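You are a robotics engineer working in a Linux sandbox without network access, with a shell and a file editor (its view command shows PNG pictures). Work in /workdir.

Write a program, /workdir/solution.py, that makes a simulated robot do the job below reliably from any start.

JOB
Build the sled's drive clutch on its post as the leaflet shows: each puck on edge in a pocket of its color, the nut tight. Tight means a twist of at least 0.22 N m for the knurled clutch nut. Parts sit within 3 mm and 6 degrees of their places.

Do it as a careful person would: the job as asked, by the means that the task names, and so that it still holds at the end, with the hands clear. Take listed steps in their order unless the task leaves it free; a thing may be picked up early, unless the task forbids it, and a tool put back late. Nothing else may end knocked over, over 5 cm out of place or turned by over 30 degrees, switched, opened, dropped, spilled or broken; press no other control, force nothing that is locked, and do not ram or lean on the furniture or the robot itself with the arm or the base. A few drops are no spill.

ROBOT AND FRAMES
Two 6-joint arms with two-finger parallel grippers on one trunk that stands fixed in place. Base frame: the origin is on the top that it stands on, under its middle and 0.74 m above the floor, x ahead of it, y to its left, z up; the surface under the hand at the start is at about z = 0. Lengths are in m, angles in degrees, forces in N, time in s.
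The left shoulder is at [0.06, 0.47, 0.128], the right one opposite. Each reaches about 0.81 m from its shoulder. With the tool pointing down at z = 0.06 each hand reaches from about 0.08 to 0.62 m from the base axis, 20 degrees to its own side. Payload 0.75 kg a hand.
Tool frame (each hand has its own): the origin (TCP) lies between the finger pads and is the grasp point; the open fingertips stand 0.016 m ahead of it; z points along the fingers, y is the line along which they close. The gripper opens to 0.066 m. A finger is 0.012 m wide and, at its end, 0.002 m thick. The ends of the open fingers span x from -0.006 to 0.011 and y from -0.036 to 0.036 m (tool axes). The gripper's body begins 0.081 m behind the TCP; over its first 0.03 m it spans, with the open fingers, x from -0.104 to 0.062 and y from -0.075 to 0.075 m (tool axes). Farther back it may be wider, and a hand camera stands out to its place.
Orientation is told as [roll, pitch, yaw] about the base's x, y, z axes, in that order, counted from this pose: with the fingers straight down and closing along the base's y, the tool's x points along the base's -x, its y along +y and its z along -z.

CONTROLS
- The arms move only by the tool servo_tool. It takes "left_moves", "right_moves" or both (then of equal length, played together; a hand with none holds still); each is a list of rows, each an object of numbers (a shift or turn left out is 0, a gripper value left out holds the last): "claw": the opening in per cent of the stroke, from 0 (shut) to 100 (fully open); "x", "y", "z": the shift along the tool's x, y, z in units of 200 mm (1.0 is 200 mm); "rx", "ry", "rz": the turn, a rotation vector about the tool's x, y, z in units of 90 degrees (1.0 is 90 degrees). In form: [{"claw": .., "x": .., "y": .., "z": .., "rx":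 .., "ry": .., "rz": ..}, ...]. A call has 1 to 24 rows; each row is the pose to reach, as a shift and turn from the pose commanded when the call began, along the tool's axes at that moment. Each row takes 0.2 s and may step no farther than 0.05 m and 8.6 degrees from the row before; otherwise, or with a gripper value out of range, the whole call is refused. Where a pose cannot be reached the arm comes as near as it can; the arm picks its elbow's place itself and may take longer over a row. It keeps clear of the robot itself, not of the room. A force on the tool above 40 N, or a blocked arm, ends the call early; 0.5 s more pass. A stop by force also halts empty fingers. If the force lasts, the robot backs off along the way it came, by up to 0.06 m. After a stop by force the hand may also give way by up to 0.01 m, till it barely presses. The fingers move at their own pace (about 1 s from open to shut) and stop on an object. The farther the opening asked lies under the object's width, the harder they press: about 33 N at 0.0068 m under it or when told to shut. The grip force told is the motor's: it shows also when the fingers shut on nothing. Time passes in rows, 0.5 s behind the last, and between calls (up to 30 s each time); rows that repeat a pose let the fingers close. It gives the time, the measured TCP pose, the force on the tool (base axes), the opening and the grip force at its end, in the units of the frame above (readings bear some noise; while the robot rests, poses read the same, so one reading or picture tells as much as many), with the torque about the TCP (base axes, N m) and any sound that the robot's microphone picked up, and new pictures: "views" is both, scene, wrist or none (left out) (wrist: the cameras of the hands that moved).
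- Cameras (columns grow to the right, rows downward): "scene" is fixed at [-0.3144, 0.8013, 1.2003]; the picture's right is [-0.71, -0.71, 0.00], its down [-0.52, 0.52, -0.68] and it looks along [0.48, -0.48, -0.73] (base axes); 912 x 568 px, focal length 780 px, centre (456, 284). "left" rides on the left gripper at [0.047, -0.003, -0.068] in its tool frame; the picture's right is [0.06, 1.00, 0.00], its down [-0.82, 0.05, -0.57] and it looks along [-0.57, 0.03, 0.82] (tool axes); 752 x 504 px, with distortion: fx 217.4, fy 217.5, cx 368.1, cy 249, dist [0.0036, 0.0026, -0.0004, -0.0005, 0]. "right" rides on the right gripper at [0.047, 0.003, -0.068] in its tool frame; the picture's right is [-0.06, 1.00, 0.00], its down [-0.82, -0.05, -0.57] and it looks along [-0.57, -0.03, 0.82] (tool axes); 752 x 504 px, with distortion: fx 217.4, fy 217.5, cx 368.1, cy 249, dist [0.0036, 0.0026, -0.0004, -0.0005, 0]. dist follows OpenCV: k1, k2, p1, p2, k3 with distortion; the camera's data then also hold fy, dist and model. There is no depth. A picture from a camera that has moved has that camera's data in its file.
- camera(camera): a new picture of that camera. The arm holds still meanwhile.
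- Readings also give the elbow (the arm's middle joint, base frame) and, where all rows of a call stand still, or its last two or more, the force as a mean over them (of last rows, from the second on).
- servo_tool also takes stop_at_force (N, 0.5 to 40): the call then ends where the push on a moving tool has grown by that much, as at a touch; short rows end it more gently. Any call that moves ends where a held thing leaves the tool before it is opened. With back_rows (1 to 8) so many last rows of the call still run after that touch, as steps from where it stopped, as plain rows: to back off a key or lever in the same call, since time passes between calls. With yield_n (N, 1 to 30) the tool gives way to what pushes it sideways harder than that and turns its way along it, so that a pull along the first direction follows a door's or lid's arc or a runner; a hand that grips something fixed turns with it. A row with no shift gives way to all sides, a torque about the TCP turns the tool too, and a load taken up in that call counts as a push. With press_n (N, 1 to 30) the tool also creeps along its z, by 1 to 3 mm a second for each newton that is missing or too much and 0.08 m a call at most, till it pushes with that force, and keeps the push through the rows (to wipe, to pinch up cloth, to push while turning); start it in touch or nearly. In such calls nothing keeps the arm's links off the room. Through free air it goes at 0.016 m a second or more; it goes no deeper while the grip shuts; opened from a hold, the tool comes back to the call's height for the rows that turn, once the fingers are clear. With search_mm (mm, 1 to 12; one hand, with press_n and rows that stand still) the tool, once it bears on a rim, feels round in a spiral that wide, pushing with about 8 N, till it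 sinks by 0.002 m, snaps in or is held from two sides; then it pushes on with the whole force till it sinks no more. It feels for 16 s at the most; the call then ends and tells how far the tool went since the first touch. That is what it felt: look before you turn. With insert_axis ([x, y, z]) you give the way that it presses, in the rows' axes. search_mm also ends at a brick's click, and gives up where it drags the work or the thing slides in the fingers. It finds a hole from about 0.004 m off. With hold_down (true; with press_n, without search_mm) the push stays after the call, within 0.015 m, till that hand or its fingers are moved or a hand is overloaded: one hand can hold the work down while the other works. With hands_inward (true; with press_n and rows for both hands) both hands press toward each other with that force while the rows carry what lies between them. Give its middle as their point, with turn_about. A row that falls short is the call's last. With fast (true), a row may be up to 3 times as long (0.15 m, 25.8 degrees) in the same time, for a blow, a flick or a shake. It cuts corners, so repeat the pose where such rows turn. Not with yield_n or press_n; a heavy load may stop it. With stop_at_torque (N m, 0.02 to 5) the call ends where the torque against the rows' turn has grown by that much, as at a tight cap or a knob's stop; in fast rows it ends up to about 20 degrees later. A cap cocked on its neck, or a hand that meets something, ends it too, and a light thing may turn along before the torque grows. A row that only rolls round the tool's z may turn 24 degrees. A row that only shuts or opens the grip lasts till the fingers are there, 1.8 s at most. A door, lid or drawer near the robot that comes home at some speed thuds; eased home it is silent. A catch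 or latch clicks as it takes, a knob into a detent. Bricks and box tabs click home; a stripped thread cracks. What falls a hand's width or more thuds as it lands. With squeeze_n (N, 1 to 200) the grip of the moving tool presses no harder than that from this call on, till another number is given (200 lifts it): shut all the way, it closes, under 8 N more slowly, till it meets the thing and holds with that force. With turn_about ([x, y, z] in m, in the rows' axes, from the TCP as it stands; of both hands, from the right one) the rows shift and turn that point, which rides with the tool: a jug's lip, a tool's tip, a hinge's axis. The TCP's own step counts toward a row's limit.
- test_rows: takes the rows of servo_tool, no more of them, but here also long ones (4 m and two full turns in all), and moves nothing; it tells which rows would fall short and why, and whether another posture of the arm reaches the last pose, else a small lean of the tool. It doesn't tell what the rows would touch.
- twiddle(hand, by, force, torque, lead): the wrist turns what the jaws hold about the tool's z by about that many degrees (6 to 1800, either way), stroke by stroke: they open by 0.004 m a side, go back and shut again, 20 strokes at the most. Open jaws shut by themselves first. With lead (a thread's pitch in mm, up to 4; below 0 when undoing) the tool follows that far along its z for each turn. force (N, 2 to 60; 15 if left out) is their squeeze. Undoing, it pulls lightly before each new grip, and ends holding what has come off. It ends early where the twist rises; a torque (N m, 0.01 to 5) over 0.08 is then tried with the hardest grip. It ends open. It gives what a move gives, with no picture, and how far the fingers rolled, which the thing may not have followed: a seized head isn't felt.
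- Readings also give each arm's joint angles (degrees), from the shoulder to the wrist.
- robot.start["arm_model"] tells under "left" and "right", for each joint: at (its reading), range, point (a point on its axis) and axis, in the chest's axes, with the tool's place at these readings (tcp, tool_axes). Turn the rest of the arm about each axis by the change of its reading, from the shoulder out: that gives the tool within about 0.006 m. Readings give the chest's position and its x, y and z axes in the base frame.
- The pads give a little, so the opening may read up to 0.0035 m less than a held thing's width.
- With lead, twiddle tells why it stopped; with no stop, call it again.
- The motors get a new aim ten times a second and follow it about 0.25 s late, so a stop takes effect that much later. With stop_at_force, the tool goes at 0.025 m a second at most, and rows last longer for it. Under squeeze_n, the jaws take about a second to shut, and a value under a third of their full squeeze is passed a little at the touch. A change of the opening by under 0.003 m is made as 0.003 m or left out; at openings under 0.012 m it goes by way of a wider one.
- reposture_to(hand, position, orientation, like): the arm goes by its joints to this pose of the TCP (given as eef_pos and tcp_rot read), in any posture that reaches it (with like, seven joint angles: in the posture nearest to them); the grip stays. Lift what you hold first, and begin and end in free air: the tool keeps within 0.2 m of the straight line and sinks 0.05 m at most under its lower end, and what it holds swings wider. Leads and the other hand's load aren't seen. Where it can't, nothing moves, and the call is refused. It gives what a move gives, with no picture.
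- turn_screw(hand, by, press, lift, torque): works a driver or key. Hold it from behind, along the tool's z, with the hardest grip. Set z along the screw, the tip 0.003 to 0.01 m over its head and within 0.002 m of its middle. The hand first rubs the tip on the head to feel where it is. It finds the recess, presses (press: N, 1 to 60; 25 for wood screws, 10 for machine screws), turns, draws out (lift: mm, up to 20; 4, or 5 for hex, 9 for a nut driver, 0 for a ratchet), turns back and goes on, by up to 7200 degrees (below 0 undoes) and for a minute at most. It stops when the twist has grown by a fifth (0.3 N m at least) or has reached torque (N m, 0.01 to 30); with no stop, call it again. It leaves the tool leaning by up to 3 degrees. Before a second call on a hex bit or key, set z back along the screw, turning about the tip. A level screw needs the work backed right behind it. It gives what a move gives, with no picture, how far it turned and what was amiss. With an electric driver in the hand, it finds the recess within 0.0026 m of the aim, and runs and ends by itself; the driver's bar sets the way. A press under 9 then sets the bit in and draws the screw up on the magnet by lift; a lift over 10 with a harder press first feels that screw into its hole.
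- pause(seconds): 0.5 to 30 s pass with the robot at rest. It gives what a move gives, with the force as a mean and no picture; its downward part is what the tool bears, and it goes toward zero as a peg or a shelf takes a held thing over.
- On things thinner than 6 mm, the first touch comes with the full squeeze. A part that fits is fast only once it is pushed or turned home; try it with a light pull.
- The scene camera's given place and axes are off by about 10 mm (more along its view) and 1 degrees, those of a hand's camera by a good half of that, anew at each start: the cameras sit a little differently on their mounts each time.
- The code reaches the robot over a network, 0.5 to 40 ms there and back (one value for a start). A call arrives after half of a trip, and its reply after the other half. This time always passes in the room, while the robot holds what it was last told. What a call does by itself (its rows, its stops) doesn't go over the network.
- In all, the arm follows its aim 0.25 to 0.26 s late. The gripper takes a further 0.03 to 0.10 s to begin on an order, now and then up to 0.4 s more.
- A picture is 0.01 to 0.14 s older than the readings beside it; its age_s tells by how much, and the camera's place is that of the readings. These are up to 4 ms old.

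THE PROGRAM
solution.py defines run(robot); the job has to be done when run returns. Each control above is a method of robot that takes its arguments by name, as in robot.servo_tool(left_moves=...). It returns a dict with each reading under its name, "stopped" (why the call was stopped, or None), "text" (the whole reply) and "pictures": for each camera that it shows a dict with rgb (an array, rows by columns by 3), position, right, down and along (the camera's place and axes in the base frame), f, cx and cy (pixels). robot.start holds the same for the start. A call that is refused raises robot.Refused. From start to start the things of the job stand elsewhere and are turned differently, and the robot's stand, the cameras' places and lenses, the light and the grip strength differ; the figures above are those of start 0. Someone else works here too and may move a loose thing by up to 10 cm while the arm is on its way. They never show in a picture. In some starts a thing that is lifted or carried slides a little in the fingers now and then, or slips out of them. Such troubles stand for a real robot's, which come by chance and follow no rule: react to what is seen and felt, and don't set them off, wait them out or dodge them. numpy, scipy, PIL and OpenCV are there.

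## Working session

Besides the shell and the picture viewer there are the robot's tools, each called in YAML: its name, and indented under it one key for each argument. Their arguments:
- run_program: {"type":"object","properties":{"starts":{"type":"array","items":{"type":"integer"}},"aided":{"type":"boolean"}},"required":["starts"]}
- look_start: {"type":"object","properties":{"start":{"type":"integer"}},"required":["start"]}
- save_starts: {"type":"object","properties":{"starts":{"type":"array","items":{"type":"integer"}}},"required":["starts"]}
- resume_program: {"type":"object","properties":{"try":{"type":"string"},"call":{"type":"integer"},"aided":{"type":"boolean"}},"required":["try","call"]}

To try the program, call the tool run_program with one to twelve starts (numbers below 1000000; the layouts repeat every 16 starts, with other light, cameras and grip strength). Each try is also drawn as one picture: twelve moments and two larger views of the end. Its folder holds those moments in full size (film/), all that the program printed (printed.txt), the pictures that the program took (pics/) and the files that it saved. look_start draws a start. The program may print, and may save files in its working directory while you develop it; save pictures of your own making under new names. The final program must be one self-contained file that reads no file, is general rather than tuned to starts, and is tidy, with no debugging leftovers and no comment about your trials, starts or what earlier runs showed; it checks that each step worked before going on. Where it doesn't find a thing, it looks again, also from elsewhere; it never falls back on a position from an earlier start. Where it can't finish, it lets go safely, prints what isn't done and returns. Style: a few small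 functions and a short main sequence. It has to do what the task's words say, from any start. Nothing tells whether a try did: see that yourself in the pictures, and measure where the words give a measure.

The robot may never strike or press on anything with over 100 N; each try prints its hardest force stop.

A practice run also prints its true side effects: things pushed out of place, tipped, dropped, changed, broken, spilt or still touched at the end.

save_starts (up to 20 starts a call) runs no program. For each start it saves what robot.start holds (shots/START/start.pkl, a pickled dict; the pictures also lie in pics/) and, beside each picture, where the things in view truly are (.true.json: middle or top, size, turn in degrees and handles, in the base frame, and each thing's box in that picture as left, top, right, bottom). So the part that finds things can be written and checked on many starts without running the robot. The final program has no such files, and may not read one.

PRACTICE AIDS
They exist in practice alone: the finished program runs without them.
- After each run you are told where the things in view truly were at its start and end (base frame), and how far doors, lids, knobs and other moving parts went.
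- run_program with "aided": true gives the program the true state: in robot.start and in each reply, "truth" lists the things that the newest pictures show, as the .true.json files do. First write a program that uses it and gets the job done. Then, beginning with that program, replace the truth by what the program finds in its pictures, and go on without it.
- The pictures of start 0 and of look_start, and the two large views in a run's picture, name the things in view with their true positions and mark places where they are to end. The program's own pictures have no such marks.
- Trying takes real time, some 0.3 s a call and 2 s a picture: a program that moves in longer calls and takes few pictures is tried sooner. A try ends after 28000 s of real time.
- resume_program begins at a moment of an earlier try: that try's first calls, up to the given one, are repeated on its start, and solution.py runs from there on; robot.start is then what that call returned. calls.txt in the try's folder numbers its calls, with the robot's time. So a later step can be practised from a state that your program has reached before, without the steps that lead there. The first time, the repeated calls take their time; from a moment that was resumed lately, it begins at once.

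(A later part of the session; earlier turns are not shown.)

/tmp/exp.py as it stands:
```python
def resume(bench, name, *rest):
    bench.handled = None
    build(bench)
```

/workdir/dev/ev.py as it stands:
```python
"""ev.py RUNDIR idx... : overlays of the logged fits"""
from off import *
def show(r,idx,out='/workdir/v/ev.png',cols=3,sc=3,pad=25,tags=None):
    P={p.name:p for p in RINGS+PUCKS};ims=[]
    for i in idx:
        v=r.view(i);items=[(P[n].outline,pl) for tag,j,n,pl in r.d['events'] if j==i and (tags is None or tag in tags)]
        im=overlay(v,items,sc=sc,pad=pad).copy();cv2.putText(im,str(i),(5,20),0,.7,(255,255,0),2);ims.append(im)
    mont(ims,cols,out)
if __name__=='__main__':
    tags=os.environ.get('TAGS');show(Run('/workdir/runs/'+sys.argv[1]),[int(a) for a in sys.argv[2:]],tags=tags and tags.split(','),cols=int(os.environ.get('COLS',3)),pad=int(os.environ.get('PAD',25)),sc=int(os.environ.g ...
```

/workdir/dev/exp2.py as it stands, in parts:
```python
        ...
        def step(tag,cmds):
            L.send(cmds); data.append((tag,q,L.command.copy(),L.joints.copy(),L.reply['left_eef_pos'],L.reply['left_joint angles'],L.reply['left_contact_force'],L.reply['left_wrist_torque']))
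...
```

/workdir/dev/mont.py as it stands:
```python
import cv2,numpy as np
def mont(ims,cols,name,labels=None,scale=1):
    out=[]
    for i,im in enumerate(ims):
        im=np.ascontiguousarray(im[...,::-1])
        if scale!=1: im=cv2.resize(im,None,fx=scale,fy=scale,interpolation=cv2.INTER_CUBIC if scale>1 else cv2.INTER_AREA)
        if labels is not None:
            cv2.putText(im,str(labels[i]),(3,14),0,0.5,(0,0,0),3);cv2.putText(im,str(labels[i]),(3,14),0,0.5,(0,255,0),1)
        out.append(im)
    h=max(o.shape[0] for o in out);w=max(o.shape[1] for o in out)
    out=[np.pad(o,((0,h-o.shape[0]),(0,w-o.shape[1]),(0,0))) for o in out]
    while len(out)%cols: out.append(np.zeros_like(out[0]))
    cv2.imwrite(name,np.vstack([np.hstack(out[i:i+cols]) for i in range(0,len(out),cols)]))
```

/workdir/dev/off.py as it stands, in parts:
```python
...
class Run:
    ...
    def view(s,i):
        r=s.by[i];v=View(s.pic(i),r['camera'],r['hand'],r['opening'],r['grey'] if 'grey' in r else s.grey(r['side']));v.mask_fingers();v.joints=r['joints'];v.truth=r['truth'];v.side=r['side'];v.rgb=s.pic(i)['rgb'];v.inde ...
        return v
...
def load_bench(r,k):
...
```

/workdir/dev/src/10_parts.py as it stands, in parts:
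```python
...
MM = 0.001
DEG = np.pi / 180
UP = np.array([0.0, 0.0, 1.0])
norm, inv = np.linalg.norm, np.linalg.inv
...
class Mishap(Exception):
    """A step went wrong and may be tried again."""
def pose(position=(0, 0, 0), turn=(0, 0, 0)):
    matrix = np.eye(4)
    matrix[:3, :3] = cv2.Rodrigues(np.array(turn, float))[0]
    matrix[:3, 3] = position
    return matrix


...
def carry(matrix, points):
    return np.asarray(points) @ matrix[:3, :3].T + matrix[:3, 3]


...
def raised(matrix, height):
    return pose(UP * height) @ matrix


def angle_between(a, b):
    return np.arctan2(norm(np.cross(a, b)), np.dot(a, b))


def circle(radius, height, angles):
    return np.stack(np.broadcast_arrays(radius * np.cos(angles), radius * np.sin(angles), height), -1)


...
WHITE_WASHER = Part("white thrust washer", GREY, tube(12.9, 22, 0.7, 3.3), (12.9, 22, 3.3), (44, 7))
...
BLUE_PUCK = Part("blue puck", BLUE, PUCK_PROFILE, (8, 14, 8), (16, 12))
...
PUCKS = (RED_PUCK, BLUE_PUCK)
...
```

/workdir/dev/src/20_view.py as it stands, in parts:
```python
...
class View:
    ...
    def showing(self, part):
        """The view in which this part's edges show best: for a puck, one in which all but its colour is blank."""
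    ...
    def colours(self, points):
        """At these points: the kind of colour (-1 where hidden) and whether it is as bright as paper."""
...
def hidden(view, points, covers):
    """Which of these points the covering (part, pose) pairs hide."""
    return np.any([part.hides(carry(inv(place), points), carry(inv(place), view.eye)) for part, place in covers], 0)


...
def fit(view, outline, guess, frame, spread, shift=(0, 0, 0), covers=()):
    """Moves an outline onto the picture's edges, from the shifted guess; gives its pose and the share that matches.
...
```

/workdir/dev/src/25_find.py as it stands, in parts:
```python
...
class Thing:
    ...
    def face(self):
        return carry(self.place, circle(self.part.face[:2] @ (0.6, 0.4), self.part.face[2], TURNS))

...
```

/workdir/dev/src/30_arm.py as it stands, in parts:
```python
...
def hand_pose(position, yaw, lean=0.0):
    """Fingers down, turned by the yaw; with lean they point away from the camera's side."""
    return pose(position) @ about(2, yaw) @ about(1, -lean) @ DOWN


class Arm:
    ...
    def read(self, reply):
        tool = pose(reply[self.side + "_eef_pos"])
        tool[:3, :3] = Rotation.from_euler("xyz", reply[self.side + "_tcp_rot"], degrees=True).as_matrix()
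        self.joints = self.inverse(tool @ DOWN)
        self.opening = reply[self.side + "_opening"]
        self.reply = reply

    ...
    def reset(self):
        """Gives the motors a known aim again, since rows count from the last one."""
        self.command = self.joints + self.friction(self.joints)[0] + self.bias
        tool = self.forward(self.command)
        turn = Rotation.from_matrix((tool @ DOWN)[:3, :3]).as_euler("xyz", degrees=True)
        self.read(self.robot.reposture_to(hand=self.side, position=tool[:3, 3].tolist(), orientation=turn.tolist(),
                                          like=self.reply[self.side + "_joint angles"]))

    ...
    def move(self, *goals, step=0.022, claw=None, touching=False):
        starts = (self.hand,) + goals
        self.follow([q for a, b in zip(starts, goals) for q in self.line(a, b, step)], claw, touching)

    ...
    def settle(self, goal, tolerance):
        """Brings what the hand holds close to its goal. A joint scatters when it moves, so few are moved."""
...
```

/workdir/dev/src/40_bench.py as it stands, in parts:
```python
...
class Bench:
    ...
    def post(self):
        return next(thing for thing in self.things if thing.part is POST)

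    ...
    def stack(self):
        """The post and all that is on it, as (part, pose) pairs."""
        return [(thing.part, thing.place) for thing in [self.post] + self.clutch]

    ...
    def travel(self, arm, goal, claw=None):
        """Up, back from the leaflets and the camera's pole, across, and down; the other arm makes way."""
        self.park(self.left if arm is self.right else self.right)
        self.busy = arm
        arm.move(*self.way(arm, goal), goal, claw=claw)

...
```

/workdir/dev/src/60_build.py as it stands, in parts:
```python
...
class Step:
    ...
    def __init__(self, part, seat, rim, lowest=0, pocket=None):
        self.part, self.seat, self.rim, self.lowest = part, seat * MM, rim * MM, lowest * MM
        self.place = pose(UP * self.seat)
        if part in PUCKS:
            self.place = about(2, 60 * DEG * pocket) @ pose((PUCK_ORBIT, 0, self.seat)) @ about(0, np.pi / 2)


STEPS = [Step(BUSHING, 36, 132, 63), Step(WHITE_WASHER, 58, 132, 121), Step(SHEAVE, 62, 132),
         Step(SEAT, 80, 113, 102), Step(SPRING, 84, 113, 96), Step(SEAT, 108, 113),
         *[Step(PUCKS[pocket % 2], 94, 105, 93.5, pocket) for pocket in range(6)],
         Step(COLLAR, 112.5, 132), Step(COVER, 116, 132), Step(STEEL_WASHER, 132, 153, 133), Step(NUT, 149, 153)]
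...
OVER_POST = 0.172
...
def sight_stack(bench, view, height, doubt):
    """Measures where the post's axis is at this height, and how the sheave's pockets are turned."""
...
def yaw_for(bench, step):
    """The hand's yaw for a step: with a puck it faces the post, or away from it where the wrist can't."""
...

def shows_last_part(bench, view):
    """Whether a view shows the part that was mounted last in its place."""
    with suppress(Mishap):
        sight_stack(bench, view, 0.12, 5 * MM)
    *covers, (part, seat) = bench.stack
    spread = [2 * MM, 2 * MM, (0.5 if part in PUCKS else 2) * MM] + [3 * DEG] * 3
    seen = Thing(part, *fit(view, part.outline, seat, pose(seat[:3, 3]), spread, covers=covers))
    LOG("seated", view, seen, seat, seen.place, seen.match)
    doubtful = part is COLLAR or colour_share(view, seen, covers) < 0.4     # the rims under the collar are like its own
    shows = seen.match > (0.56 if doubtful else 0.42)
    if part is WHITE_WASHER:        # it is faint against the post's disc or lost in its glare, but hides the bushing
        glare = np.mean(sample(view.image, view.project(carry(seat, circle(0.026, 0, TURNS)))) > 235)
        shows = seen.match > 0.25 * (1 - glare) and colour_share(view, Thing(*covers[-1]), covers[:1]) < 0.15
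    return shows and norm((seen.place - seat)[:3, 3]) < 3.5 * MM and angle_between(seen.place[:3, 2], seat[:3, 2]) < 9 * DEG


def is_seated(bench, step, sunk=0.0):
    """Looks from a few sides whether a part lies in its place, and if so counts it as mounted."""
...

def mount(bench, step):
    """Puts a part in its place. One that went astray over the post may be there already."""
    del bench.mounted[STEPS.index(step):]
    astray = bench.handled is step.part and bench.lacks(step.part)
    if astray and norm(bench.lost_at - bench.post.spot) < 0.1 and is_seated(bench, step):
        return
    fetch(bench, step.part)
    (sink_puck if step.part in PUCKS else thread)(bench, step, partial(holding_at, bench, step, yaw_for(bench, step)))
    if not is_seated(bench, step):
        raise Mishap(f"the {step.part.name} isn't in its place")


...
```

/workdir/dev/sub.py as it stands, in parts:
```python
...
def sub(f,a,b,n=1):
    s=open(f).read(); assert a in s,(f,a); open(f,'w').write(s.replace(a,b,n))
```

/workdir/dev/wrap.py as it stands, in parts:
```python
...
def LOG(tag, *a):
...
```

```bash
cd /workdir; grep -n "MISHAP" runs/045_start3021/dev.txt; n=$(grep -n MISHAP runs/045_start3021/dev.txt | head -1 | cut -d: -f1); sed -n "$((n-22)),$((n+45))p" runs/045_start3021/dev.txt | cut -c1-200
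```

```text
42:  MISHAP 115 the sliding sheave isn't where it was
144:  MISHAP 387 the blue puck isn't in its place
159:  MISHAP 413 the blue puck isn't between the fingers
  stack #21 [301.4  26.9  -0.5] tilt [-0.1 -0.3] yaw 0.0 m0.65
  seated #21 bronze bushing [-0.5  0.1  1.6] a2 m0.77 TRUE [299  30] z36 tilt0
  checkpoint ===== 1 call 64 t 164
  seen #22 white thrust washer [ 464.5 -111.    17.1] tilt 1 m0.78 TRUE [ 464 -104] z14 tilt0
  gripped right [-1.1 -0.  -1.4] open 42.8 tipz 15.3 lean 30 F33
  aside right [120.  -10.    2.4] got [119.3  -7.7   3.9] [-0.1 -0.2 -1.5]
  seen #23 white thrust washer [116.8  -7.9   0.8] tilt 1 m0.77 TRUE [116  -5] z0 tilt0
  gripped left [-0.3  0.   0.2] open 42.4 tipz 0.9 lean 1 F33
  held #24 shift [ 0.5  0.  -0.5] turn [0.3 0.3 0. ] m0.68 open 42.4
  stack #24 [300.8  27.1  -1.3] tilt [-0.1 -0.4] yaw 0.0 m0.54
  sighted [ 13.7 -26.1] z170.8 tilt [ 0.5 -0.1] TRUE [ 14. -26.] z168 tilt1
  held #25 shift [ 0.1 -0.   0.1] turn [ 0.2 -0.9  0. ] m0.60 open 42.4
  stack #25 [301.2  26.6  -0.1] tilt [-0.1 -0.2] yaw 0.0 m0.56
  sighted [-0.4 -0.7] z137.7 tilt [-0.1  0.9] TRUE [-0. -1.] z136 tilt1
  settled [-0.6  0.2] z138.2 tilt [0.1 0.8] call 105
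  through [-0.2 -0.3] z122.6 tilt [ 0.9 -0.9] TRUE [-0.  0.] z120 tilt3
  held #26 shift [-0.2 -0.1  0.9] turn [-0.3 -2.8 -0. ] m0.60 open 42.4
  low [-0.2 -0.3] z122.6 tilt [ 0.9 -0.9] call 107
  stack #27 [301.2  26.9  -0.2] tilt [-0.1 -0.3] yaw 0.0 m0.61
  seated #27 white thrust washer [0.  1.7 1.4] a2 m0.52 TRUE [300  31] z58 tilt0
  checkpoint ===== 2 call 112 t 270
  seen #28 sliding sheave [115.9 254.    7.3] tilt 0 m0.06 TRUE [ 57 215] z0 tilt0
  MISHAP 115 the sliding sheave isn't where it was
  found #29 sliding sheave [ 58.2 212.6  27.1] tilt 0 m0.71 TRUE [ 57 215] z0 tilt0
  seen #30 sliding sheave [ 58.2 211.    1.4] tilt 0 m0.74 TRUE [ 57 215] z0 tilt0
  gripped left [ 1.4  0.1 35.1] open 37.6 tipz 36.5 lean 0 F32
  held #31 shift [-0.5 -0.  -0.4] turn [0.  0.1 0. ] m0.60 open 37.6
  sighted [-0.6 -1. ] z170.6 tilt [ 0.1 -0.3] TRUE [-0. -1.] z169 tilt0
  held #32 shift [ 0. -0.  0.] turn [-0.  0.  0.] m0.59 open 37.6
  sighted [0.5 1.3] z135.5 tilt [ 0.1 -0.2] TRUE [-0.  2.] z134 tilt0
  settled [-0.5  0. ] z136.7 tilt [ 0. -0.] call 137
  through [ 0.5 -1.2] z117.9 tilt [ 0.9 -2.1] TRUE [ 1. -1.] z114 tilt2
  held #33 shift [ 0.  0. -0.] turn [ 0.  0. -0.] m0.62 open 37.6
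  low [ 0.4 -1.4] z62.6 tilt [0.  0.3] call 140
  stack #34 [301.3  26.4  -0.1] tilt [-0.2  0.2] yaw -55.3 m0.62
  seated #34 sliding sheave [ 0.2 -0.  -0. ] a0 m0.71 TRUE [300  29] z62 tilt0
  checkpoint ===== 3 call 145 t 350
  seen #35 black spring seat [ 463.8 -186.3   17.1] tilt 0 m0.59 TRUE [ 465 -180] z14 tilt0
  gripped right [-0.2 -0.  -1.8] open 52.4 tipz 15.4 lean 20 F33
  aside right [120.  -10.    1.7] got [121.1  -8.2   2.8] [ 0.4 -2.4 -0.3]
  seen #36 black spring seat [119.4 -10.5   0.3] tilt 1 m0.58 TRUE [119  -7] z0 tilt0
  gripped left [0.6 0.1 0.6] open 52.8 tipz 0.9 lean 0 F33
  held #37 shift [-0.  -0.2 -0.1] turn [ 0.9 -0.7  0. ] m0.58 open 52.8
  stack #37 [301.1  26.9  -0.5] tilt [-0.1 -0.2] yaw -55.4 m0.63
  sighted [ 15.6 -27. ] z171.4 tilt [-0.7  0.9] TRUE [ 16. -27.] z170 tilt2
  held #38 shift [-0.1  0.2  0.1] turn [ 0.8 -1.1  0. ] m0.47 open 52.8
  stack #38 [301.6  26.    0.1] tilt [-0.2  0.1] yaw -55.3 m0.51
  sighted [ 0. -1.] z120.5 tilt [-1.4  1.1] TRUE [-0. -1.] z120 tilt2
  settled [-0.  -0.2] z119.4 tilt [-0.5  1.1] call 189
  through [-0.  -0.3] z102.6 tilt [1.3 0.9] TRUE [-0. -1.] z101 tilt4
  held #39 shift [ 0.1 -0.1 -1.7] turn [ 0.1  6.1 -0. ] m0.53 open 52.8
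  low [-0.  -0.3] z102.6 tilt [1.3 0.9] call 191
  stack #40 [301.6  26.6  -0.2] tilt [-0.1  0.2] yaw -55.2 m0.61
  seated #40 black spring seat [-0.2 -0.   0. ] a1 m0.48 TRUE [300  30] z80 tilt0
  checkpoint ===== 4 call 196 t 465
  seen #41 clutch spring [406.3 -22.2   1.6] tilt 1 m0.62 TRUE [404 -18] z0 tilt0
  gripped right [ 2.9 -0.3  9. ] open 49.2 tipz 11.1 lean 20 F33
  aside right [120.  -10.    8.7] got [120.   -8.8   9.7] [1.1 4.2 1.3]
  seen #42 clutch spring [117.4 -11.6  -0.2] tilt 1 m0.66 TRUE [118  -8] z0 tilt0
  gripped left [ 1.6  0.1 11.7] open 49.2 tipz 11.6 lean 10 F32
  held #43 shift [-0.6  0.1 -0.2] turn [ 0.2 -0.3 -0. ] m0.58 open 49.2
  stack #43 [301.2  26.5   0.3] tilt [-0.  -0.1] yaw -55.0 m0.59
  sighted [ 14.2 -26.7] z169.9 tilt [-0.1  0.3] TRUE [ 14. -26.] z170 tilt1
  held #44 shift [-0.2  0.1 -0.2] turn [-0.3 -0.5  0.1] m0.58 open 49.2
  stack #44 [301.8  25.6   0.4] tilt [-0.1  0. ] yaw -55.2 m0.54
  sighted [-0.1 -0.3] z119.8 tilt [-0.5 -0.3] TRUE [-0.  0.] z119 tilt1
  settled [-0.1 -0.3] z119.8 tilt [-0.5 -0.3] call 232
  through [-0.3  0.5] z102.4 tilt [ 1.5 -0.6] TRUE [-0.  1.] z102 tilt1
```

```bash
cd /workdir; sed -n "126,185p" runs/045_start3021/dev.txt | cut -c1-200; grep -n -A8 "checkpoint ===== 1 " runs/045_start3016/dev.txt | tail -3; sed -n '/checkpoint ===== 1 /,/checkpoint ===== 2 /p' runs/045_start3016/dev.txt | tail -9
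```

```text
  seen #58 blue puck [ 254.3 -204.6   18.6] tilt 90 m0.67 TRUE [ 255 -201] z19 tilt90
  gripped right [-0.5  0.   2.4] open 14.8 tipz 21.0 lean 0 F33
  aside right [120.    5.   16.6] got [119.8   5.6  15.5] [-0.3  0.8  1.1]
  seen #59 blue puck [117.4   3.6  15.4] tilt 89 m0.64 TRUE [117   6] z14 tilt90
  gripped left [1.  0.  2.5] open 14.8 tipz 17.9 lean 0 F33
  held #60 shift [-0.8  0.1  1.5] turn [-0.8 -0.   0.5] m0.49 open 14.8
  stack #60 [299.3  26.6  -1.5] tilt [0.3 0.5] yaw -55.2 m0.51
  sighted [ 0.  -0.9] z167.3 tilt [ 0.6 -0.3] TRUE [46.  4.] z166 tilt90
  stack #61 [299.   27.   -0.9] tilt [-0.1  0.2] yaw -55.3 m0.48
  sighted [0.9 0.3] z114.9 tilt [ 0.3 -1.3] TRUE [46.  4.] z115 tilt91
  settled [ 0.2 -0.1] z111.8 tilt [ 0.4 -0.9] call 374
  low [-0.5 -0.9] z95.2 tilt [0.4 0.8] call 375
  stack #62 [300.6  25.9  -0.6] tilt [0.1 0.1] yaw -54.3 m0.56
  seated #62 blue puck [ 0.   0.3 -0.2] a5 m0.38 TRUE [345  35] z94 tilt90
  stack #63 [299.3  28.1   0.9] tilt [0.5 0. ] yaw -54.5 m0.55
  seated #63 blue puck [ 1.2 -0.3  0.1] a3 m0.42 TRUE [345  35] z94 tilt90
  stack #64 [300.3  25.8  -0.8] tilt [-0.6 -0.2] yaw -53.6 m0.57
  seated #64 blue puck [ 0.8 -0.2  0.1] a4 m0.42 TRUE [345  35] z94 tilt90
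  MISHAP 387 the blue puck isn't in its place
  stack #65 [300.7  26.2  -0.6] tilt [-0.1 -0. ] yaw -54.3 m0.55
  seated #65 blue puck [1.2 0.6 0. ] a3 m0.33 TRUE [345  35] z94 tilt90
  stack #66 [299.2  28.7  -2.5] tilt [ 0.4 -0.2] yaw -54.6 m0.48
  seated #66 blue puck [ 1.1 -0.4 -0. ] a5 m0.38 TRUE [345  35] z94 tilt90
  stack #67 [300.2  25.8  -1. ] tilt [-0.1  0. ] yaw -54.5 m0.54
  seated #67 blue puck [1.  0.2 0. ] a3 m0.37 TRUE [345  35] z94 tilt90
  caught #70 [309.  22. 152.] tilt 61 m0.21 merit 0.21
  caught #70 [275.9  65.7  92.2] tilt 24 m0.57 merit 0.57
  new [275.9  65.7  92.2] now 0.54 before 0.48
  caught #71 [306.4  25.5 132.8] tilt 28 m0.23 merit 0.23
  caught #71 [343.2  32.2 105.3] tilt 76 m0.60 merit 0.60
  new [343.2  32.2 105.3] now 0.43 before 0.29
  found #71 blue puck [343.2  32.2 105.3] tilt 76 m0.60 TRUE [345  35] z94 tilt90
  seen #72 blue puck [342.8  30.7 109.8] tilt 90 m0.48 TRUE [345  35] z94 tilt90
  MISHAP 413 the blue puck isn't between the fingers
  stack #73 [300.6  26.2  -0.6] tilt [-0.1 -0.1] yaw -54.2 m0.56
  seated #73 blue puck [0.7 0.2 0. ] a1 m0.35 TRUE [345  35] z94 tilt90
  stack #74 [298.9  28.3  -0.5] tilt [ 0.5 -0. ] yaw -54.4 m0.51
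  seated #74 blue puck [-1.8 -0.7  0. ] a1 m0.41 TRUE [345  35] z94 tilt90
  stack #75 [300.1  25.9  -1.2] tilt [-0.5 -0.2] yaw -54.2 m0.55
  seated #75 blue puck [0.8 0.4 0.1] a2 m0.44 TRUE [345  35] z94 tilt90
  checkpoint ===== 8 call 425 t 1026
  seen #76 red puck [ 255.4 -156.9   19.2] tilt 91 m0.68 TRUE [ 255 -153] z19 tilt90
  gripped right [-0.3  0.   2.1] open 14.8 tipz 21.3 lean 0 F32
  aside right [120.    5.   16.4] got [119.8   5.3  15.6] [-0.3 -1.9 -2.4]
  seen #77 red puck [117.    3.5  16. ] tilt 88 m0.70 TRUE [117   6] z14 tilt90
  gripped left [1.5 0.  2.8] open 14.8 tipz 18.8 lean 0 F32
  held #78 shift [-1.  -0.3  1.4] turn [ 0.1 -0.3  0.6] m0.64 open 14.8
  stack #78 [300.4  25.8   0.1] tilt [0.2 0.7] yaw -54.5 m0.58
  sighted [-1.  -0.7] z169.8 tilt [0.6 1.3] TRUE [18. 41.] z169 tilt90
  stack #79 [300.1  25.6  -0.4] tilt [-0. -0.] yaw -54.1 m0.52
  sighted [1.2 0.8] z113.4 tilt [0.7 1.5] TRUE [20. 43.] z112 tilt90
  settled [ 0.1 -0.2] z112.0 tilt [1.  1.5] call 464
  low [ 0.2 -0.7] z95.6 tilt [1.  3.2] call 465
  stack #80 [301.4  26.5  -0.1] tilt [ 0.2 -0.2] yaw -54.5 m0.60
  seated #80 red puck [ 0.1  1.1 -0.2] a3 m0.53 TRUE [318  73] z94 tilt90
  checkpoint ===== 9 call 471 t 1132
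  seen #81 blue puck [ 252.1 -301.1   18.9] tilt 92 m0.71 TRUE [ 255 -297] z19 tilt90
  gripped right [0.5 0.  3.2] open 14.8 tipz 22.1 lean 0 F32
  aside right [120.    5.   17.6] got [120.    5.5  16.6] [-0.1 -1.2 -1.1]
  seen #82 blue puck [116.8   4.   15.6] tilt 87 m0.63 TRUE [116   7] z14 tilt90
28-  held #24 shift [0.1 0.2 0.4] turn [ 0.5 -1.6  0. ] m0.68 open 42.3
29-  stack #24 [353.7 172.9  -0.4] tilt [0.2 0.2] yaw -0.0 m0.59
30-  sighted [ 20.8 -20.8] z171.2 tilt [-0.7  1.5] TRUE [ 21. -21.] z169 tilt1
  stack #25 [354.2 172.5  -0.2] tilt [0.1 0.2] yaw -0.0 m0.59
  sighted [-2.4  0.3] z137.3 tilt [ 0.3 -0.3] TRUE [-2. -0.] z135 tilt3
  settled [0.4 0.2] z136.8 tilt [-0.1  0.2] call 99
  through [0.3 0.4] z124.5 tilt [ 1.1 -1.1] TRUE [-0. -0.] z116 tilt18
  held #26 shift [-0.1 -0.  -3.2] turn [-0.1  2.5  0. ] m0.37 open 42.3
  low [0.3 0.4] z124.5 tilt [ 1.1 -1.1] call 101
  stack #27 [354.1 172.6  -0.4] tilt [0.1 0.1] yaw -0.0 m0.53
  seated #27 white thrust washer [-0.1  0.6 -0.1] a1 m0.36 TRUE [350 180] z58 tilt0
  checkpoint ===== 2 call 106 t 244
```

```bash
cd /workdir/dev; cat ab1.py; TAGS=seated PAD=45 COLS=3 python ev.py 045_start3021 62 63 64 65 80 75; cd ..; grep -h "seated .* puck" runs/04[345]_*/dev.txt | sed -E 's/.*(red|blue) puck.* m([0-9.]+).*/\1 \2/' | awk '{b=int($2*20)/20; c[$1" "b]++} END{for(k in c) print k, c[k]}' | sort
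```

```text
from off import *
import off
res={}
def L(tag,*a):
    global last
    if tag=='seated': last=(a[4],norm((a[3]-a[2])[:3,3])*1000,angle_between(a[3][:3,2],a[2][:3,2])/DEG)
off.LOG=L
for d in sorted(glob.glob('/workdir/runs/039_*')+glob.glob('/workdir/runs/032_*'))[int(sys.argv[1])::2]:
    r=Run(d);C=r.d['check'];seated=[(r.by[i]['n'],i) for tag,i,n,pl in r.d['events'] if tag=='seated']
    def last_view(k): return max(i for n,i in seated if n<=C[k][0])
    for k in (0,1,2,3,4,5,12,13,14,15):
        for present in (0,1):
            kk=k+present
            if kk not in C or kk==0: continue
            b=load_bench(r,kk);v=r.view(last_view(6 if kk==12 else kk))
            if kk==12: b.post.place=load_bench(r,6).post.place
            b.mounted[k:]=[Thing(STEPS[k].part,STEPS[k].place)]
            ok=shows_last_part(b,v);res.setdefault((k,present),[]).append((ok,)+last)
pickle.dump(res,open('/tmp/ab_%s.pkl'%sys.argv[1],'wb'))
blue 0.3 3
blue 0.35 15
blue 0.4 39
blue 0.45 50
blue 0.5 27
blue 0.55 2
red 0.15 1
red 0.4 10
red 0.45 23
red 0.5 31
red 0.55 26
red 0.6 9
red 0.65 3
```

View /workdir/v/ev.png

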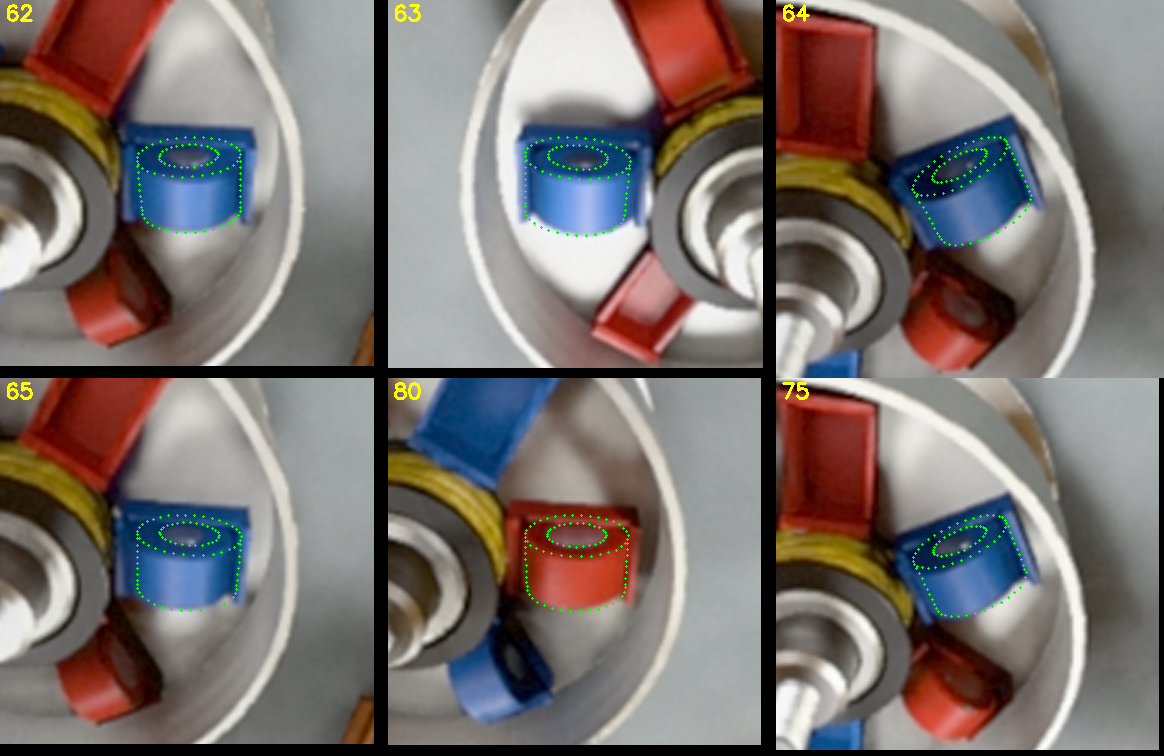

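```bash
cd /workdir/dev; cat > ab2.py <<'E'
from off import *
import off
rows=[]
for d in sorted(glob.glob('/workdir/runs/04[345]_*'))[int(sys.argv[1])::2]:
    r=Run(d);C=r.d['check']
    ev=[(r.by[i]['n'],i,n,pl) for tag,i,n,pl in r.d['events'] if tag=='seated' and 'puck' in n]
    for k in range(6,12):
        if k+1 not in C: continue
        b=load_bench(r,k+1)
        for n,i,name,pl in ev:
            if not C[k][0]<n<=C[k+1][0]: continue
            v=r.view(i);b=load_bench(r,k+1)
            with suppress(Mishap): sight_stack(b,v,0.12,5*MM)
            for kk in (k,k+3):
                if kk>11: continue
                st=STEPS[kk];seat=b.post.place@st.place;covers=b.stack[:k+1] if kk==k else b.stack
                spread=[2*MM,2*MM,.5*MM]+[3*DEG]*3
                o=[]
                for w in (v,v.showing(st.part)):
                    p,m=fit(w,st.part.outline,seat,pose(seat[:3,3]),spread,covers=covers);o+=[m,norm((p-seat)[:3,3])*1000,angle_between(p[:3,2],seat[:3,2])/DEG]
                rows.append((d[-4:],i,kk,kk==k,st.part is BLUE_PUCK,*o))
pickle.dump(rows,open('/tmp/ab2_%s.pkl'%sys.argv[1],'wb'))
E
(python ab2.py 0 & python ab2.py 1; wait); python - <<'E'
import pickle,numpy as np
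np.set_printoptions(precision=2,suppress=True,linewidth=200)
R=sum((pickle.load(open(f'/tmp/ab2_{i}.pkl','rb')) for i in (0,1)),[])
for blue in (0,1):
  for pres in (1,0):
    A=np.array([r[5:] for r in R if r[3]==pres and r[4]==blue])
    print('blue',blue,'present',pres,len(A))
    for nm,c in (('plain',0),('tint',3)): print('   ',nm,np.percentile(A[:,c],[0,1,5,25,50,75,95,99,100]))
    print('    sum',np.percentile(A[:,0]+A[:,3],[0,1,5,25,50,75,95,99,100]))
E
```

```text
blue 0 present 1 103
    plain [0.18 0.4  0.41 0.47 0.52 0.56 0.62 0.66 0.68]
    tint [0.19 0.21 0.22 0.26 0.29 0.33 0.36 0.39 0.4 ]
    sum [0.42 0.61 0.66 0.76 0.81 0.88 0.96 1.01 1.08]
blue 0 present 0 48
    plain [0.   0.   0.   0.   0.31 0.42 0.54 0.57 0.58]
    tint [0.   0.   0.   0.   0.16 0.2  0.23 0.29 0.31]
    sum [0.   0.   0.   0.   0.5  0.61 0.75 0.77 0.77]
blue 1 present 1 136
    plain [0.31 0.33 0.37 0.42 0.46 0.49 0.53 0.55 0.57]
    tint [0.13 0.13 0.15 0.19 0.22 0.24 0.28 0.3  0.3 ]
    sum [0.46 0.48 0.53 0.61 0.67 0.73 0.78 0.81 0.82]
blue 1 present 0 68
    plain [0.   0.   0.   0.22 0.31 0.4  0.5  0.58 0.64]
    tint [0.   0.   0.   0.11 0.14 0.18 0.26 0.35 0.39]
    sum [0.   0.   0.   0.36 0.47 0.59 0.75 0.84 0.89]
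```

```bash
cd /workdir/dev; cat > ab3.py <<'E'
from off import *
rows=[]
for d in sorted(glob.glob('/workdir/runs/04[345]_*'))[int(sys.argv[1])::2]:
    r=Run(d);C=r.d['check']
    ev=[(r.by[i]['n'],i,n,pl) for tag,i,n,pl in r.d['events'] if tag=='seated' and 'puck' in n]
    for k in range(6,12):
        if k+1 not in C: continue
        for n,i,name,pl in ev:
            if not C[k][0]<n<=C[k+1][0]: continue
            v=r.view(i);b=load_bench(r,k+1)
            with suppress(Mishap): sight_stack(b,v,0.12,5*MM)
            for kk in (k,k+3):
                if kk>11: continue
                st=STEPS[kk];seat=b.post.place@st.place;covers=b.stack[:k+1] if kk==k else b.stack
                p,m=fit(v,st.part.outline,seat,pose(seat[:3,3]),[2*MM,2*MM,.5*MM]+[3*DEG]*3,covers=covers)
                o=[]
                for P in (seat,p):
                    s=np.sign(P[:3,2]@(P[:3,3]-v.eye))
                    pts=carry(P,np.array([[(x,13.5,s*z) for x in (-3,0,3)] for z in range(0,16)])*MM)
                    kind=v.colours(pts)[0];o.append((kind==st.part.colour).mean(1)-2*((kind<0).any(1)|hidden(v,pts.reshape(-1,3),covers).reshape(16,3).any(1)))
                e=carry(inv(seat),v.eye)
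                rows.append((d[-4:],i,kk,kk==k,m,norm((p-seat)[:3,3])*1000,angle_between(p[:3,2],seat[:3,2])/DEG,np.arctan2(abs(e[2]),e[1])/DEG,*o))
pickle.dump(rows,open('/tmp/ab3_%s.pkl'%sys.argv[1],'wb'))
E
(python ab3.py 0 & python ab3.py 1; wait); python - <<'E'
import pickle,numpy as np
np.set_printoptions(precision=2,suppress=True,linewidth=200)
R=sum((pickle.load(open(f'/tmp/ab3_{i}.pkl','rb')) for i in (0,1)),[])
for pres in (1,0):
  for c in (8,9):
    S=[r for r in R if r[3]==pres and r[c].min()>=0];A=np.array([r[c] for r in S])
    print('present',pres,'seat' if c==8 else 'fit',len(A),'angle',np.percentile([r[7] for r in S],[0,5,50,95,100]));print((A>.5).mean(0))
E
```

```text
present 1 seat 239 angle [17.93 24.46 27.13 29.17 30.12]
[0.98 0.98 0.98 0.97 0.97 0.96 0.89 0.43 0.08 0.01 0.   0.   0.   0.   0.   0.  ]
present 1 fit 239 angle [17.93 24.46 27.13 29.17 30.12]
[0.98 0.98 0.97 0.97 0.97 0.96 0.92 0.76 0.12 0.01 0.   0.   0.   0.   0.   0.  ]Traceback (most recent call last):
  File "<stdin>", line 7, in <module>
    return _quantile_unchecked(
        a, q, axis, out, overwrite_input, method, keepdims, weights)
    return _ureduce(a,
                    func=_quantile_ureduce_func,
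    ...<5 lines>...
                    overwrite_input=overwrite_input,
                    method=method)
    r = func(a, **kwargs)
    result = _quantile(arr,
                       quantiles=q,
    ...<2 lines>...
                       out=out,
                       weights=wgt)
    slices_having_nans = np.isnan(arr[-1, ...])
                                  ~~~^^^^^^^^^
IndexError: index -1 is out of bounds for axis 0 with size 0
```

```bash
cd /workdir/dev; sed -i 's/for kk in (k,k+3):/for kk in range(k,12):/; s/                if kk>11: continue/                e=carry(inv(b.post.place@STEPS[kk].place),v.eye)\n                if kk>k and (abs(e[0])>.04 or abs(e[2])<.06): continue/' ab3.py; (python ab3.py 0 & python ab3.py 1; wait); python - <<'E'
import pickle,numpy as np
np.set_printoptions(precision=2,suppress=True,linewidth=200)
R=sum((pickle.load(open(f'/tmp/ab3_{i}.pkl','rb')) for i in (0,1)),[])
for pres in (1,0):
  for c in (8,9):
    S=[r for r in R if r[3]==pres and r[c].min()>=0];A=np.array([r[c] for r in S])
    print('present',pres,'seat' if c==8 else 'fit',len(A),'angle',np.percentile([r[7] for r in S],[0,5,50,95,100]),'m',np.percentile([r[4] for r in S],[0,5,50,95,100]));print((A>.5).mean(0))
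for r in R:
    if r[3] and r[9][4]<.5: print(r[:8],r[9])
E
```

```text
present 1 seat 239 angle [17.93 24.46 27.13 29.17 30.12] m [0.18 0.38 0.48 0.6  0.68]
[0.98 0.98 0.98 0.97 0.97 0.96 0.89 0.43 0.08 0.01 0.   0.   0.   0.   0.   0.  ]
present 1 fit 239 angle [17.93 24.46 27.13 29.17 30.12] m [0.18 0.38 0.48 0.6  0.68]
[0.98 0.98 0.97 0.97 0.97 0.96 0.92 0.76 0.12 0.01 0.   0.   0.   0.   0.   0.  ]
present 0 seat 133 angle [21.6  23.67 26.09 28.08 29.25] m [0.21 0.24 0.3  0.39 0.42]
[1.   0.96 0.62 0.18 0.03 0.   0.   0.   0.   0.   0.   0.   0.   0.   0.   0.  ]
present 0 fit 133 angle [21.6  23.67 26.09 28.08 29.25] m [0.21 0.24 0.3  0.39 0.42]
[0.94 0.88 0.71 0.5  0.13 0.02 0.02 0.   0.   0.   0.   0.   0.   0.   0.   0.  ]
('t116', 61, 8, True, 0.5420282962271085, np.float64(1.3284884754640636), np.float64(0.8929722784882549), np.float64(29.171466280694915)) [0.33 0.33 0.33 0.33 0.33 0.33 0.33 0.   0.   0.   0.   0.   0.   0.   0.   0.  ]
('t127', 59, 7, True, 0.41551877217871863, np.float64(1.7795263821374725), np.float64(0.2187521567255999), np.float64(28.724371017961126)) [0.33 0.33 0.33 0.33 0.33 0.33 0.   0.   0.   0.   0.   0.   0.   0.   0.   0.  ]
('3012', 68, 9, True, 0.43883180719269627, np.float64(1.8884637097088295), np.float64(1.8501411422990617), np.float64(27.956546912497565)) [0.67 0.67 0.33 0.33 0.33 0.33 0.33 0.   0.   0.   0.   0.   0.   0.   0.   0.  ]
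('t124', 73, 9, True, 0.4398845171191077, np.float64(1.1064519725135102), np.float64(2.9443639181636065), np.float64(28.350327400460547)) [0.67 0.33 0.33 0.33 0.33 0.33 0.33 0.   0.   0.   0.   0.   0.   0.   0.   0.  ]
('3007', 66, 9, True, 0.5322239248677566, np.float64(1.9539926314632907), np.float64(1.8147669742006522), np.float64(28.15279351659395)) [0.33 0.33 0.33 0.33 0.33 0.33 0.33 0.   0.   0.   0.   0.   0.   0.   0.   0.  ]
('3013', 70, 7, True, 0.37763957807867476, np.float64(1.4228747403949913), np.float64(3.300098836901862), np.float64(28.63765777131032)) [0.33 0.33 0.33 0.33 0.33 0.33 0.   0.   0.   0.   0.   0.   0.   0.   0.   0.  ]
```

```bash
cd /workdir/dev; cat sub.py; python - <<'E'
from sub import *
sub(W,'''def shows_last_part(bench, view):''','''def shows_crown(view, part, seat):
    """Whether a puck's top shows over the far wall of its pocket, and ends there; its other edges are faint."""
    away = np.sign(seat[:3, 2] @ (seat[:3, 3] - view.eye))
    crown = circle(13.5 * MM, away * np.array([[5], [12]]) * MM, np.linspace(70, 110, 5) * DEG)
    on_it, beyond = np.mean(view.colours(carry(seat, crown))[0] == part.colour, 1)
    return on_it > 0.3 and beyond < 0.3


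def shows_last_part(bench, view):''')
sub(W,'''    if part is WHITE_WASHER:        # it is faint''','''    if part in PUCKS:
        shows = seen.match > 0.3 and shows_crown(view, part, seat)
    if part is WHITE_WASHER:        # it is faint''')
E
cat > ab4.py <<'E'
from off import *
rows=[]
for d in sorted(glob.glob('/workdir/runs/04[345]_*'))[int(sys.argv[1])::2]:
    r=Run(d);C=r.d['check']
    ev=[(r.by[i]['n'],i,n,pl) for tag,i,n,pl in r.d['events'] if tag=='seated' and 'puck' in n]
    for k in range(6,12):
        if k+1 not in C: continue
        for n,i,name,pl in ev:
            if not C[k][0]<n<=C[k+1][0]: continue
            v=r.view(i);b=load_bench(r,k+1)
            if not shows_last_part(b,v): print('present but refused',d[-4:],i,k,shows_crown(v,*b.stack[-1]))
            for kk in range(k+1,12):
                seat=b.post.place@STEPS[kk].place;e=carry(inv(seat),v.eye)
                if abs(e[0])<.04 and abs(e[2])>.06 and shows_crown(v,STEPS[kk].part,seat): print('absent but crown',d[-4:],i,kk)
E
(python ab4.py 0 & python ab4.py 1; wait)
```

```text
import os
S='/workdir/dev/src/'
P,V,F,A,N,H,B=[S+n for n in '10_parts.py 20_view.py 25_find.py 30_arm.py 40_bench.py 50_handle.py 60_build.py'.split()]
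W='/workdir/dev/wrap.py'
def sub(f,a,b,n=1):
    s=open(f).read(); assert a in s,(f,a); open(f,'w').write(s.replace(a,b,n))Traceback (most recent call last):
  File "<stdin>", line 2, in <module>
  File "/workdir/dev/sub.py", line 6, in sub
    s=open(f).read(); assert a in s,(f,a); open(f,'w').write(s.replace(a,b,n))
                             ^^^^^^
AssertionError: ('/workdir/dev/wrap.py', 'def shows_last_part(bench, view):')
Traceback (most recent call last):
  File "/workdir/dev/ab4.py", line 14, in <module>
    if abs(e[0])<.04 and abs(e[2])>.06 and shows_crown(v,STEPS[kk].part,seat): print('absent but crown',d[-4:],i,kk)
                                           ^^^^^^^^^^^
NameError: name 'shows_crown' is not defined
Traceback (most recent call last):
  File "/workdir/dev/ab4.py", line 14, in <module>
    if abs(e[0])<.04 and abs(e[2])>.06 and shows_crown(v,STEPS[kk].part,seat): print('absent but crown',d[-4:],i,kk)
                                           ^^^^^^^^^^^
NameError: name 'shows_crown' is not defined
```

```bash
cd /workdir/dev; cat resume.py; python - <<'E'
from sub import *
sub(B,'''def shows_last_part(bench, view):''','''def shows_crown(view, part, seat):
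    """Whether a puck's top shows over the far wall of its pocket, and ends there; its other edges are faint."""
    away = np.sign(seat[:3, 2] @ (seat[:3, 3] - view.eye))
    crown = circle(13.5 * MM, away * np.array([[5], [12]]) * MM, np.linspace(70, 110, 5) * DEG)
    on_it, beyond = np.mean(view.colours(carry(seat, crown))[0] == part.colour, 1)
    return on_it > 0.3 and beyond < 0.3


def shows_last_part(bench, view):''')
sub(B,'''    if part is WHITE_WASHER:        # it is faint''','''    if part in PUCKS:
        shows = seen.match > 0.3 and shows_crown(view, part, seat)
    if part is WHITE_WASHER:        # it is faint''')
sub(B,'''def mount(bench, step):''','''def stroke_down(bench, step):
    """Runs the fingertips down along the post. They level a washer that hangs askew on it, which then slides down."""
    arm = bench.left
    hand = hand_pose(bench.post.place[:3, 3] + UP * OVER_POST, yaw_for(bench, step) + 90 * DEG)
    bench.travel(arm, hand, step.part.face[:2].sum())
    arm.settle(hand, MM)
    for drop in np.arange(0.02, OVER_POST - step.seat - 0.01, 0.01):
        arm.move(raised(hand, -drop), step=4 * MM, touching=True)
        LOG("comb", drop, (arm.hand - hand)[:3, 3] * 1000, arm.reply["left_contact_force"])
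        if arm.hand[2, 3] > hand[2, 3] - drop + 8 * MM:
            break
    arm.move(hand, step=8 * MM)


def comes_to_seat(bench, step):
    """Whether a part is in its place, if need be with some help for the one that has far to slide."""
    if is_seated(bench, step):
        return True
    if step.part is WHITE_WASHER:
        stroke_down(bench, step)
    return step.part is WHITE_WASHER and is_seated(bench, step)


def mount(bench, step):''')
sub(B,'''< 0.1 and is_seated(bench, step):''','''< 0.1 and comes_to_seat(bench, step):''')
sub(B,'''    if not is_seated(bench, step):
        raise Mishap(f"the {step.part.name} isn't in its place")''','''    if not comes_to_seat(bench, step):
        raise Mishap(f"the {step.part.name} isn't in its place")''')
E
(python ab4.py 0 & python ab4.py 1; wait)
```

```text
"""resume.py RUNDIR CHECKPOINT [exp.py]: builds solution.py to go on from a checkpoint; prints the call number"""
import sys,pickle,zlib,base64,glob,py_compile
d=pickle.load(open(f'/workdir/runs/{sys.argv[1]}/log.pkl','rb'));key=int(sys.argv[2]) if sys.argv[2].isdigit() else sys.argv[2]
n,b=d['check'][key]
src=''.join(open(f).read() for f in sorted(glob.glob('/workdir/dev/src/*.py')))
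src+='\nSTATE=%r\nBASE=%d\n'%(base64.b64encode(zlib.compress(b)).decode(),n)
src+=open(sys.argv[3]).read() if len(sys.argv)>3 else 'def resume(bench, name, *rest):\n    for a in (bench.left,bench.right): a.__dict__.setdefault("failed",[])\n    build(bench)\n'
open('/workdir/solution.py','w').write(src+open('/workdir/dev/wrap.py').read());py_compile.compile('/workdir/solution.py',doraise=True)
print('call',n,list(d['check']))
present but refused 3013 86 10 False
```

```bash
cd /workdir/dev; cat > exp_comb.py <<'E'
def resume(bench, name, *rest):
    bench.things = [t for t in bench.things if t.part is not WHITE_WASHER]
    bench.handled = WHITE_WASHER
    for a in (bench.left, bench.right):
        a.read(REC.start); a.reset()
    print('seated', comes_to_seat(bench, STEPS[1]))
E
python resume.py 045_start3020 1 exp_comb.py; sed -n 136,141p ../runs/045_start3020/calls.txt | cut -c1-150
```

```text
call 88 [0, 1]
136 323.8 s servo_tool
137 325.7 s servo_tool
138 328.2 s servo_tool
139 330.9 s servo_tool
140 330.9 s camera
141 334.9 s servo_tool
```

resume_program:
  try: "045_start3020"
  call: 138
  aided: true

```text
start 3020: the program ran to its end; ended at 378 s after 25 calls; force stops 0; side effects: none; picture: runs/046_start3020/film.png
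truly, at the start (base frame, m): bronze bushing middle [0.398, 0.18, 0.011], turned 49.0 degrees; white thrust washer middle [0.515, -0.055, 0.016], turned -90.0 degrees; sliding sheave middle [0.243, 0.301, 0.026], turned -68.0 degrees; black spring seat middle [0.515, -0.13, 0.016], turned -90.0 degrees; black spring seat middle [0.515, -0.205, 0.016], turned -90.0 degrees; yellow clutch spring middle [0.5, 0.143, 0.012], turned -11.0 degrees; red clutch puck middle [0.305, -0.055, 0.019], turned -180.0 degrees; blue clutch puck middle [0.305, -0.151, 0.019], turned -180.0 degrees; red clutch puck middle [0.305, -0.103, 0.019], turned -180.0 degrees; blue clutch puck middle [0.305, -0.247, 0.019], turned -180.0 degrees; red clutch puck middle [0.305, -0.199, 0.019], turned -180.0 degrees; blue clutch puck middle [0.305, -0.295, 0.019], turned -180.0 degrees; stepped steel collar middle [0.679, -0.329, 0.009], turned -5.0 degrees; clutch cover middle [0.584, 0.467, 0.008], turned -146.0 degrees; steel clutch washer middle [0.515, -0.275, 0.016], turned -90.0 degrees; knurled clutch nut middle [0.445, -0.035, 0.008], turned -87.0 degrees
truly, at the end (base frame, m): bronze bushing middle [0.349, 0.08, 0.047], turned -42.0 degrees; white thrust washer middle [0.35, 0.08, 0.06], turned -42.0 degrees; sliding sheave middle [0.243, 0.301, 0.026], turned -68.0 degrees; black spring seat middle [0.515, -0.13, 0.016], turned -90.0 degrees; black spring seat middle [0.515, -0.205, 0.016], turned -90.0 degrees; yellow clutch spring middle [0.5, 0.143, 0.012], turned -11.0 degrees; red clutch puck middle [0.101, -0.023, 0.014], turned 115.0 degrees; blue clutch puck middle [0.305, -0.151, 0.019], turned -180.0 degrees; red clutch puck middle [0.305, -0.103, 0.019], turned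 -180.0 degrees; blue clutch puck middle [0.305, -0.247, 0.019], turned -180.0 degrees; red clutch puck middle [0.305, -0.199, 0.019], turned -180.0 degrees; blue clutch puck middle [0.305, -0.295, 0.019], turned -180.0 degrees; stepped steel collar middle [0.679, -0.329, 0.009], turned -5.0 degrees; clutch cover middle [0.584, 0.467, 0.008], turned -146.0 degrees; steel clutch washer middle [0.515, -0.275, 0.016], turned -90.0 degrees; knurled clutch nut middle [0.445, -0.035, 0.008], turned -87.0 degrees
seated True
cpu 1 calls 113 time 378 checkpoint []
```

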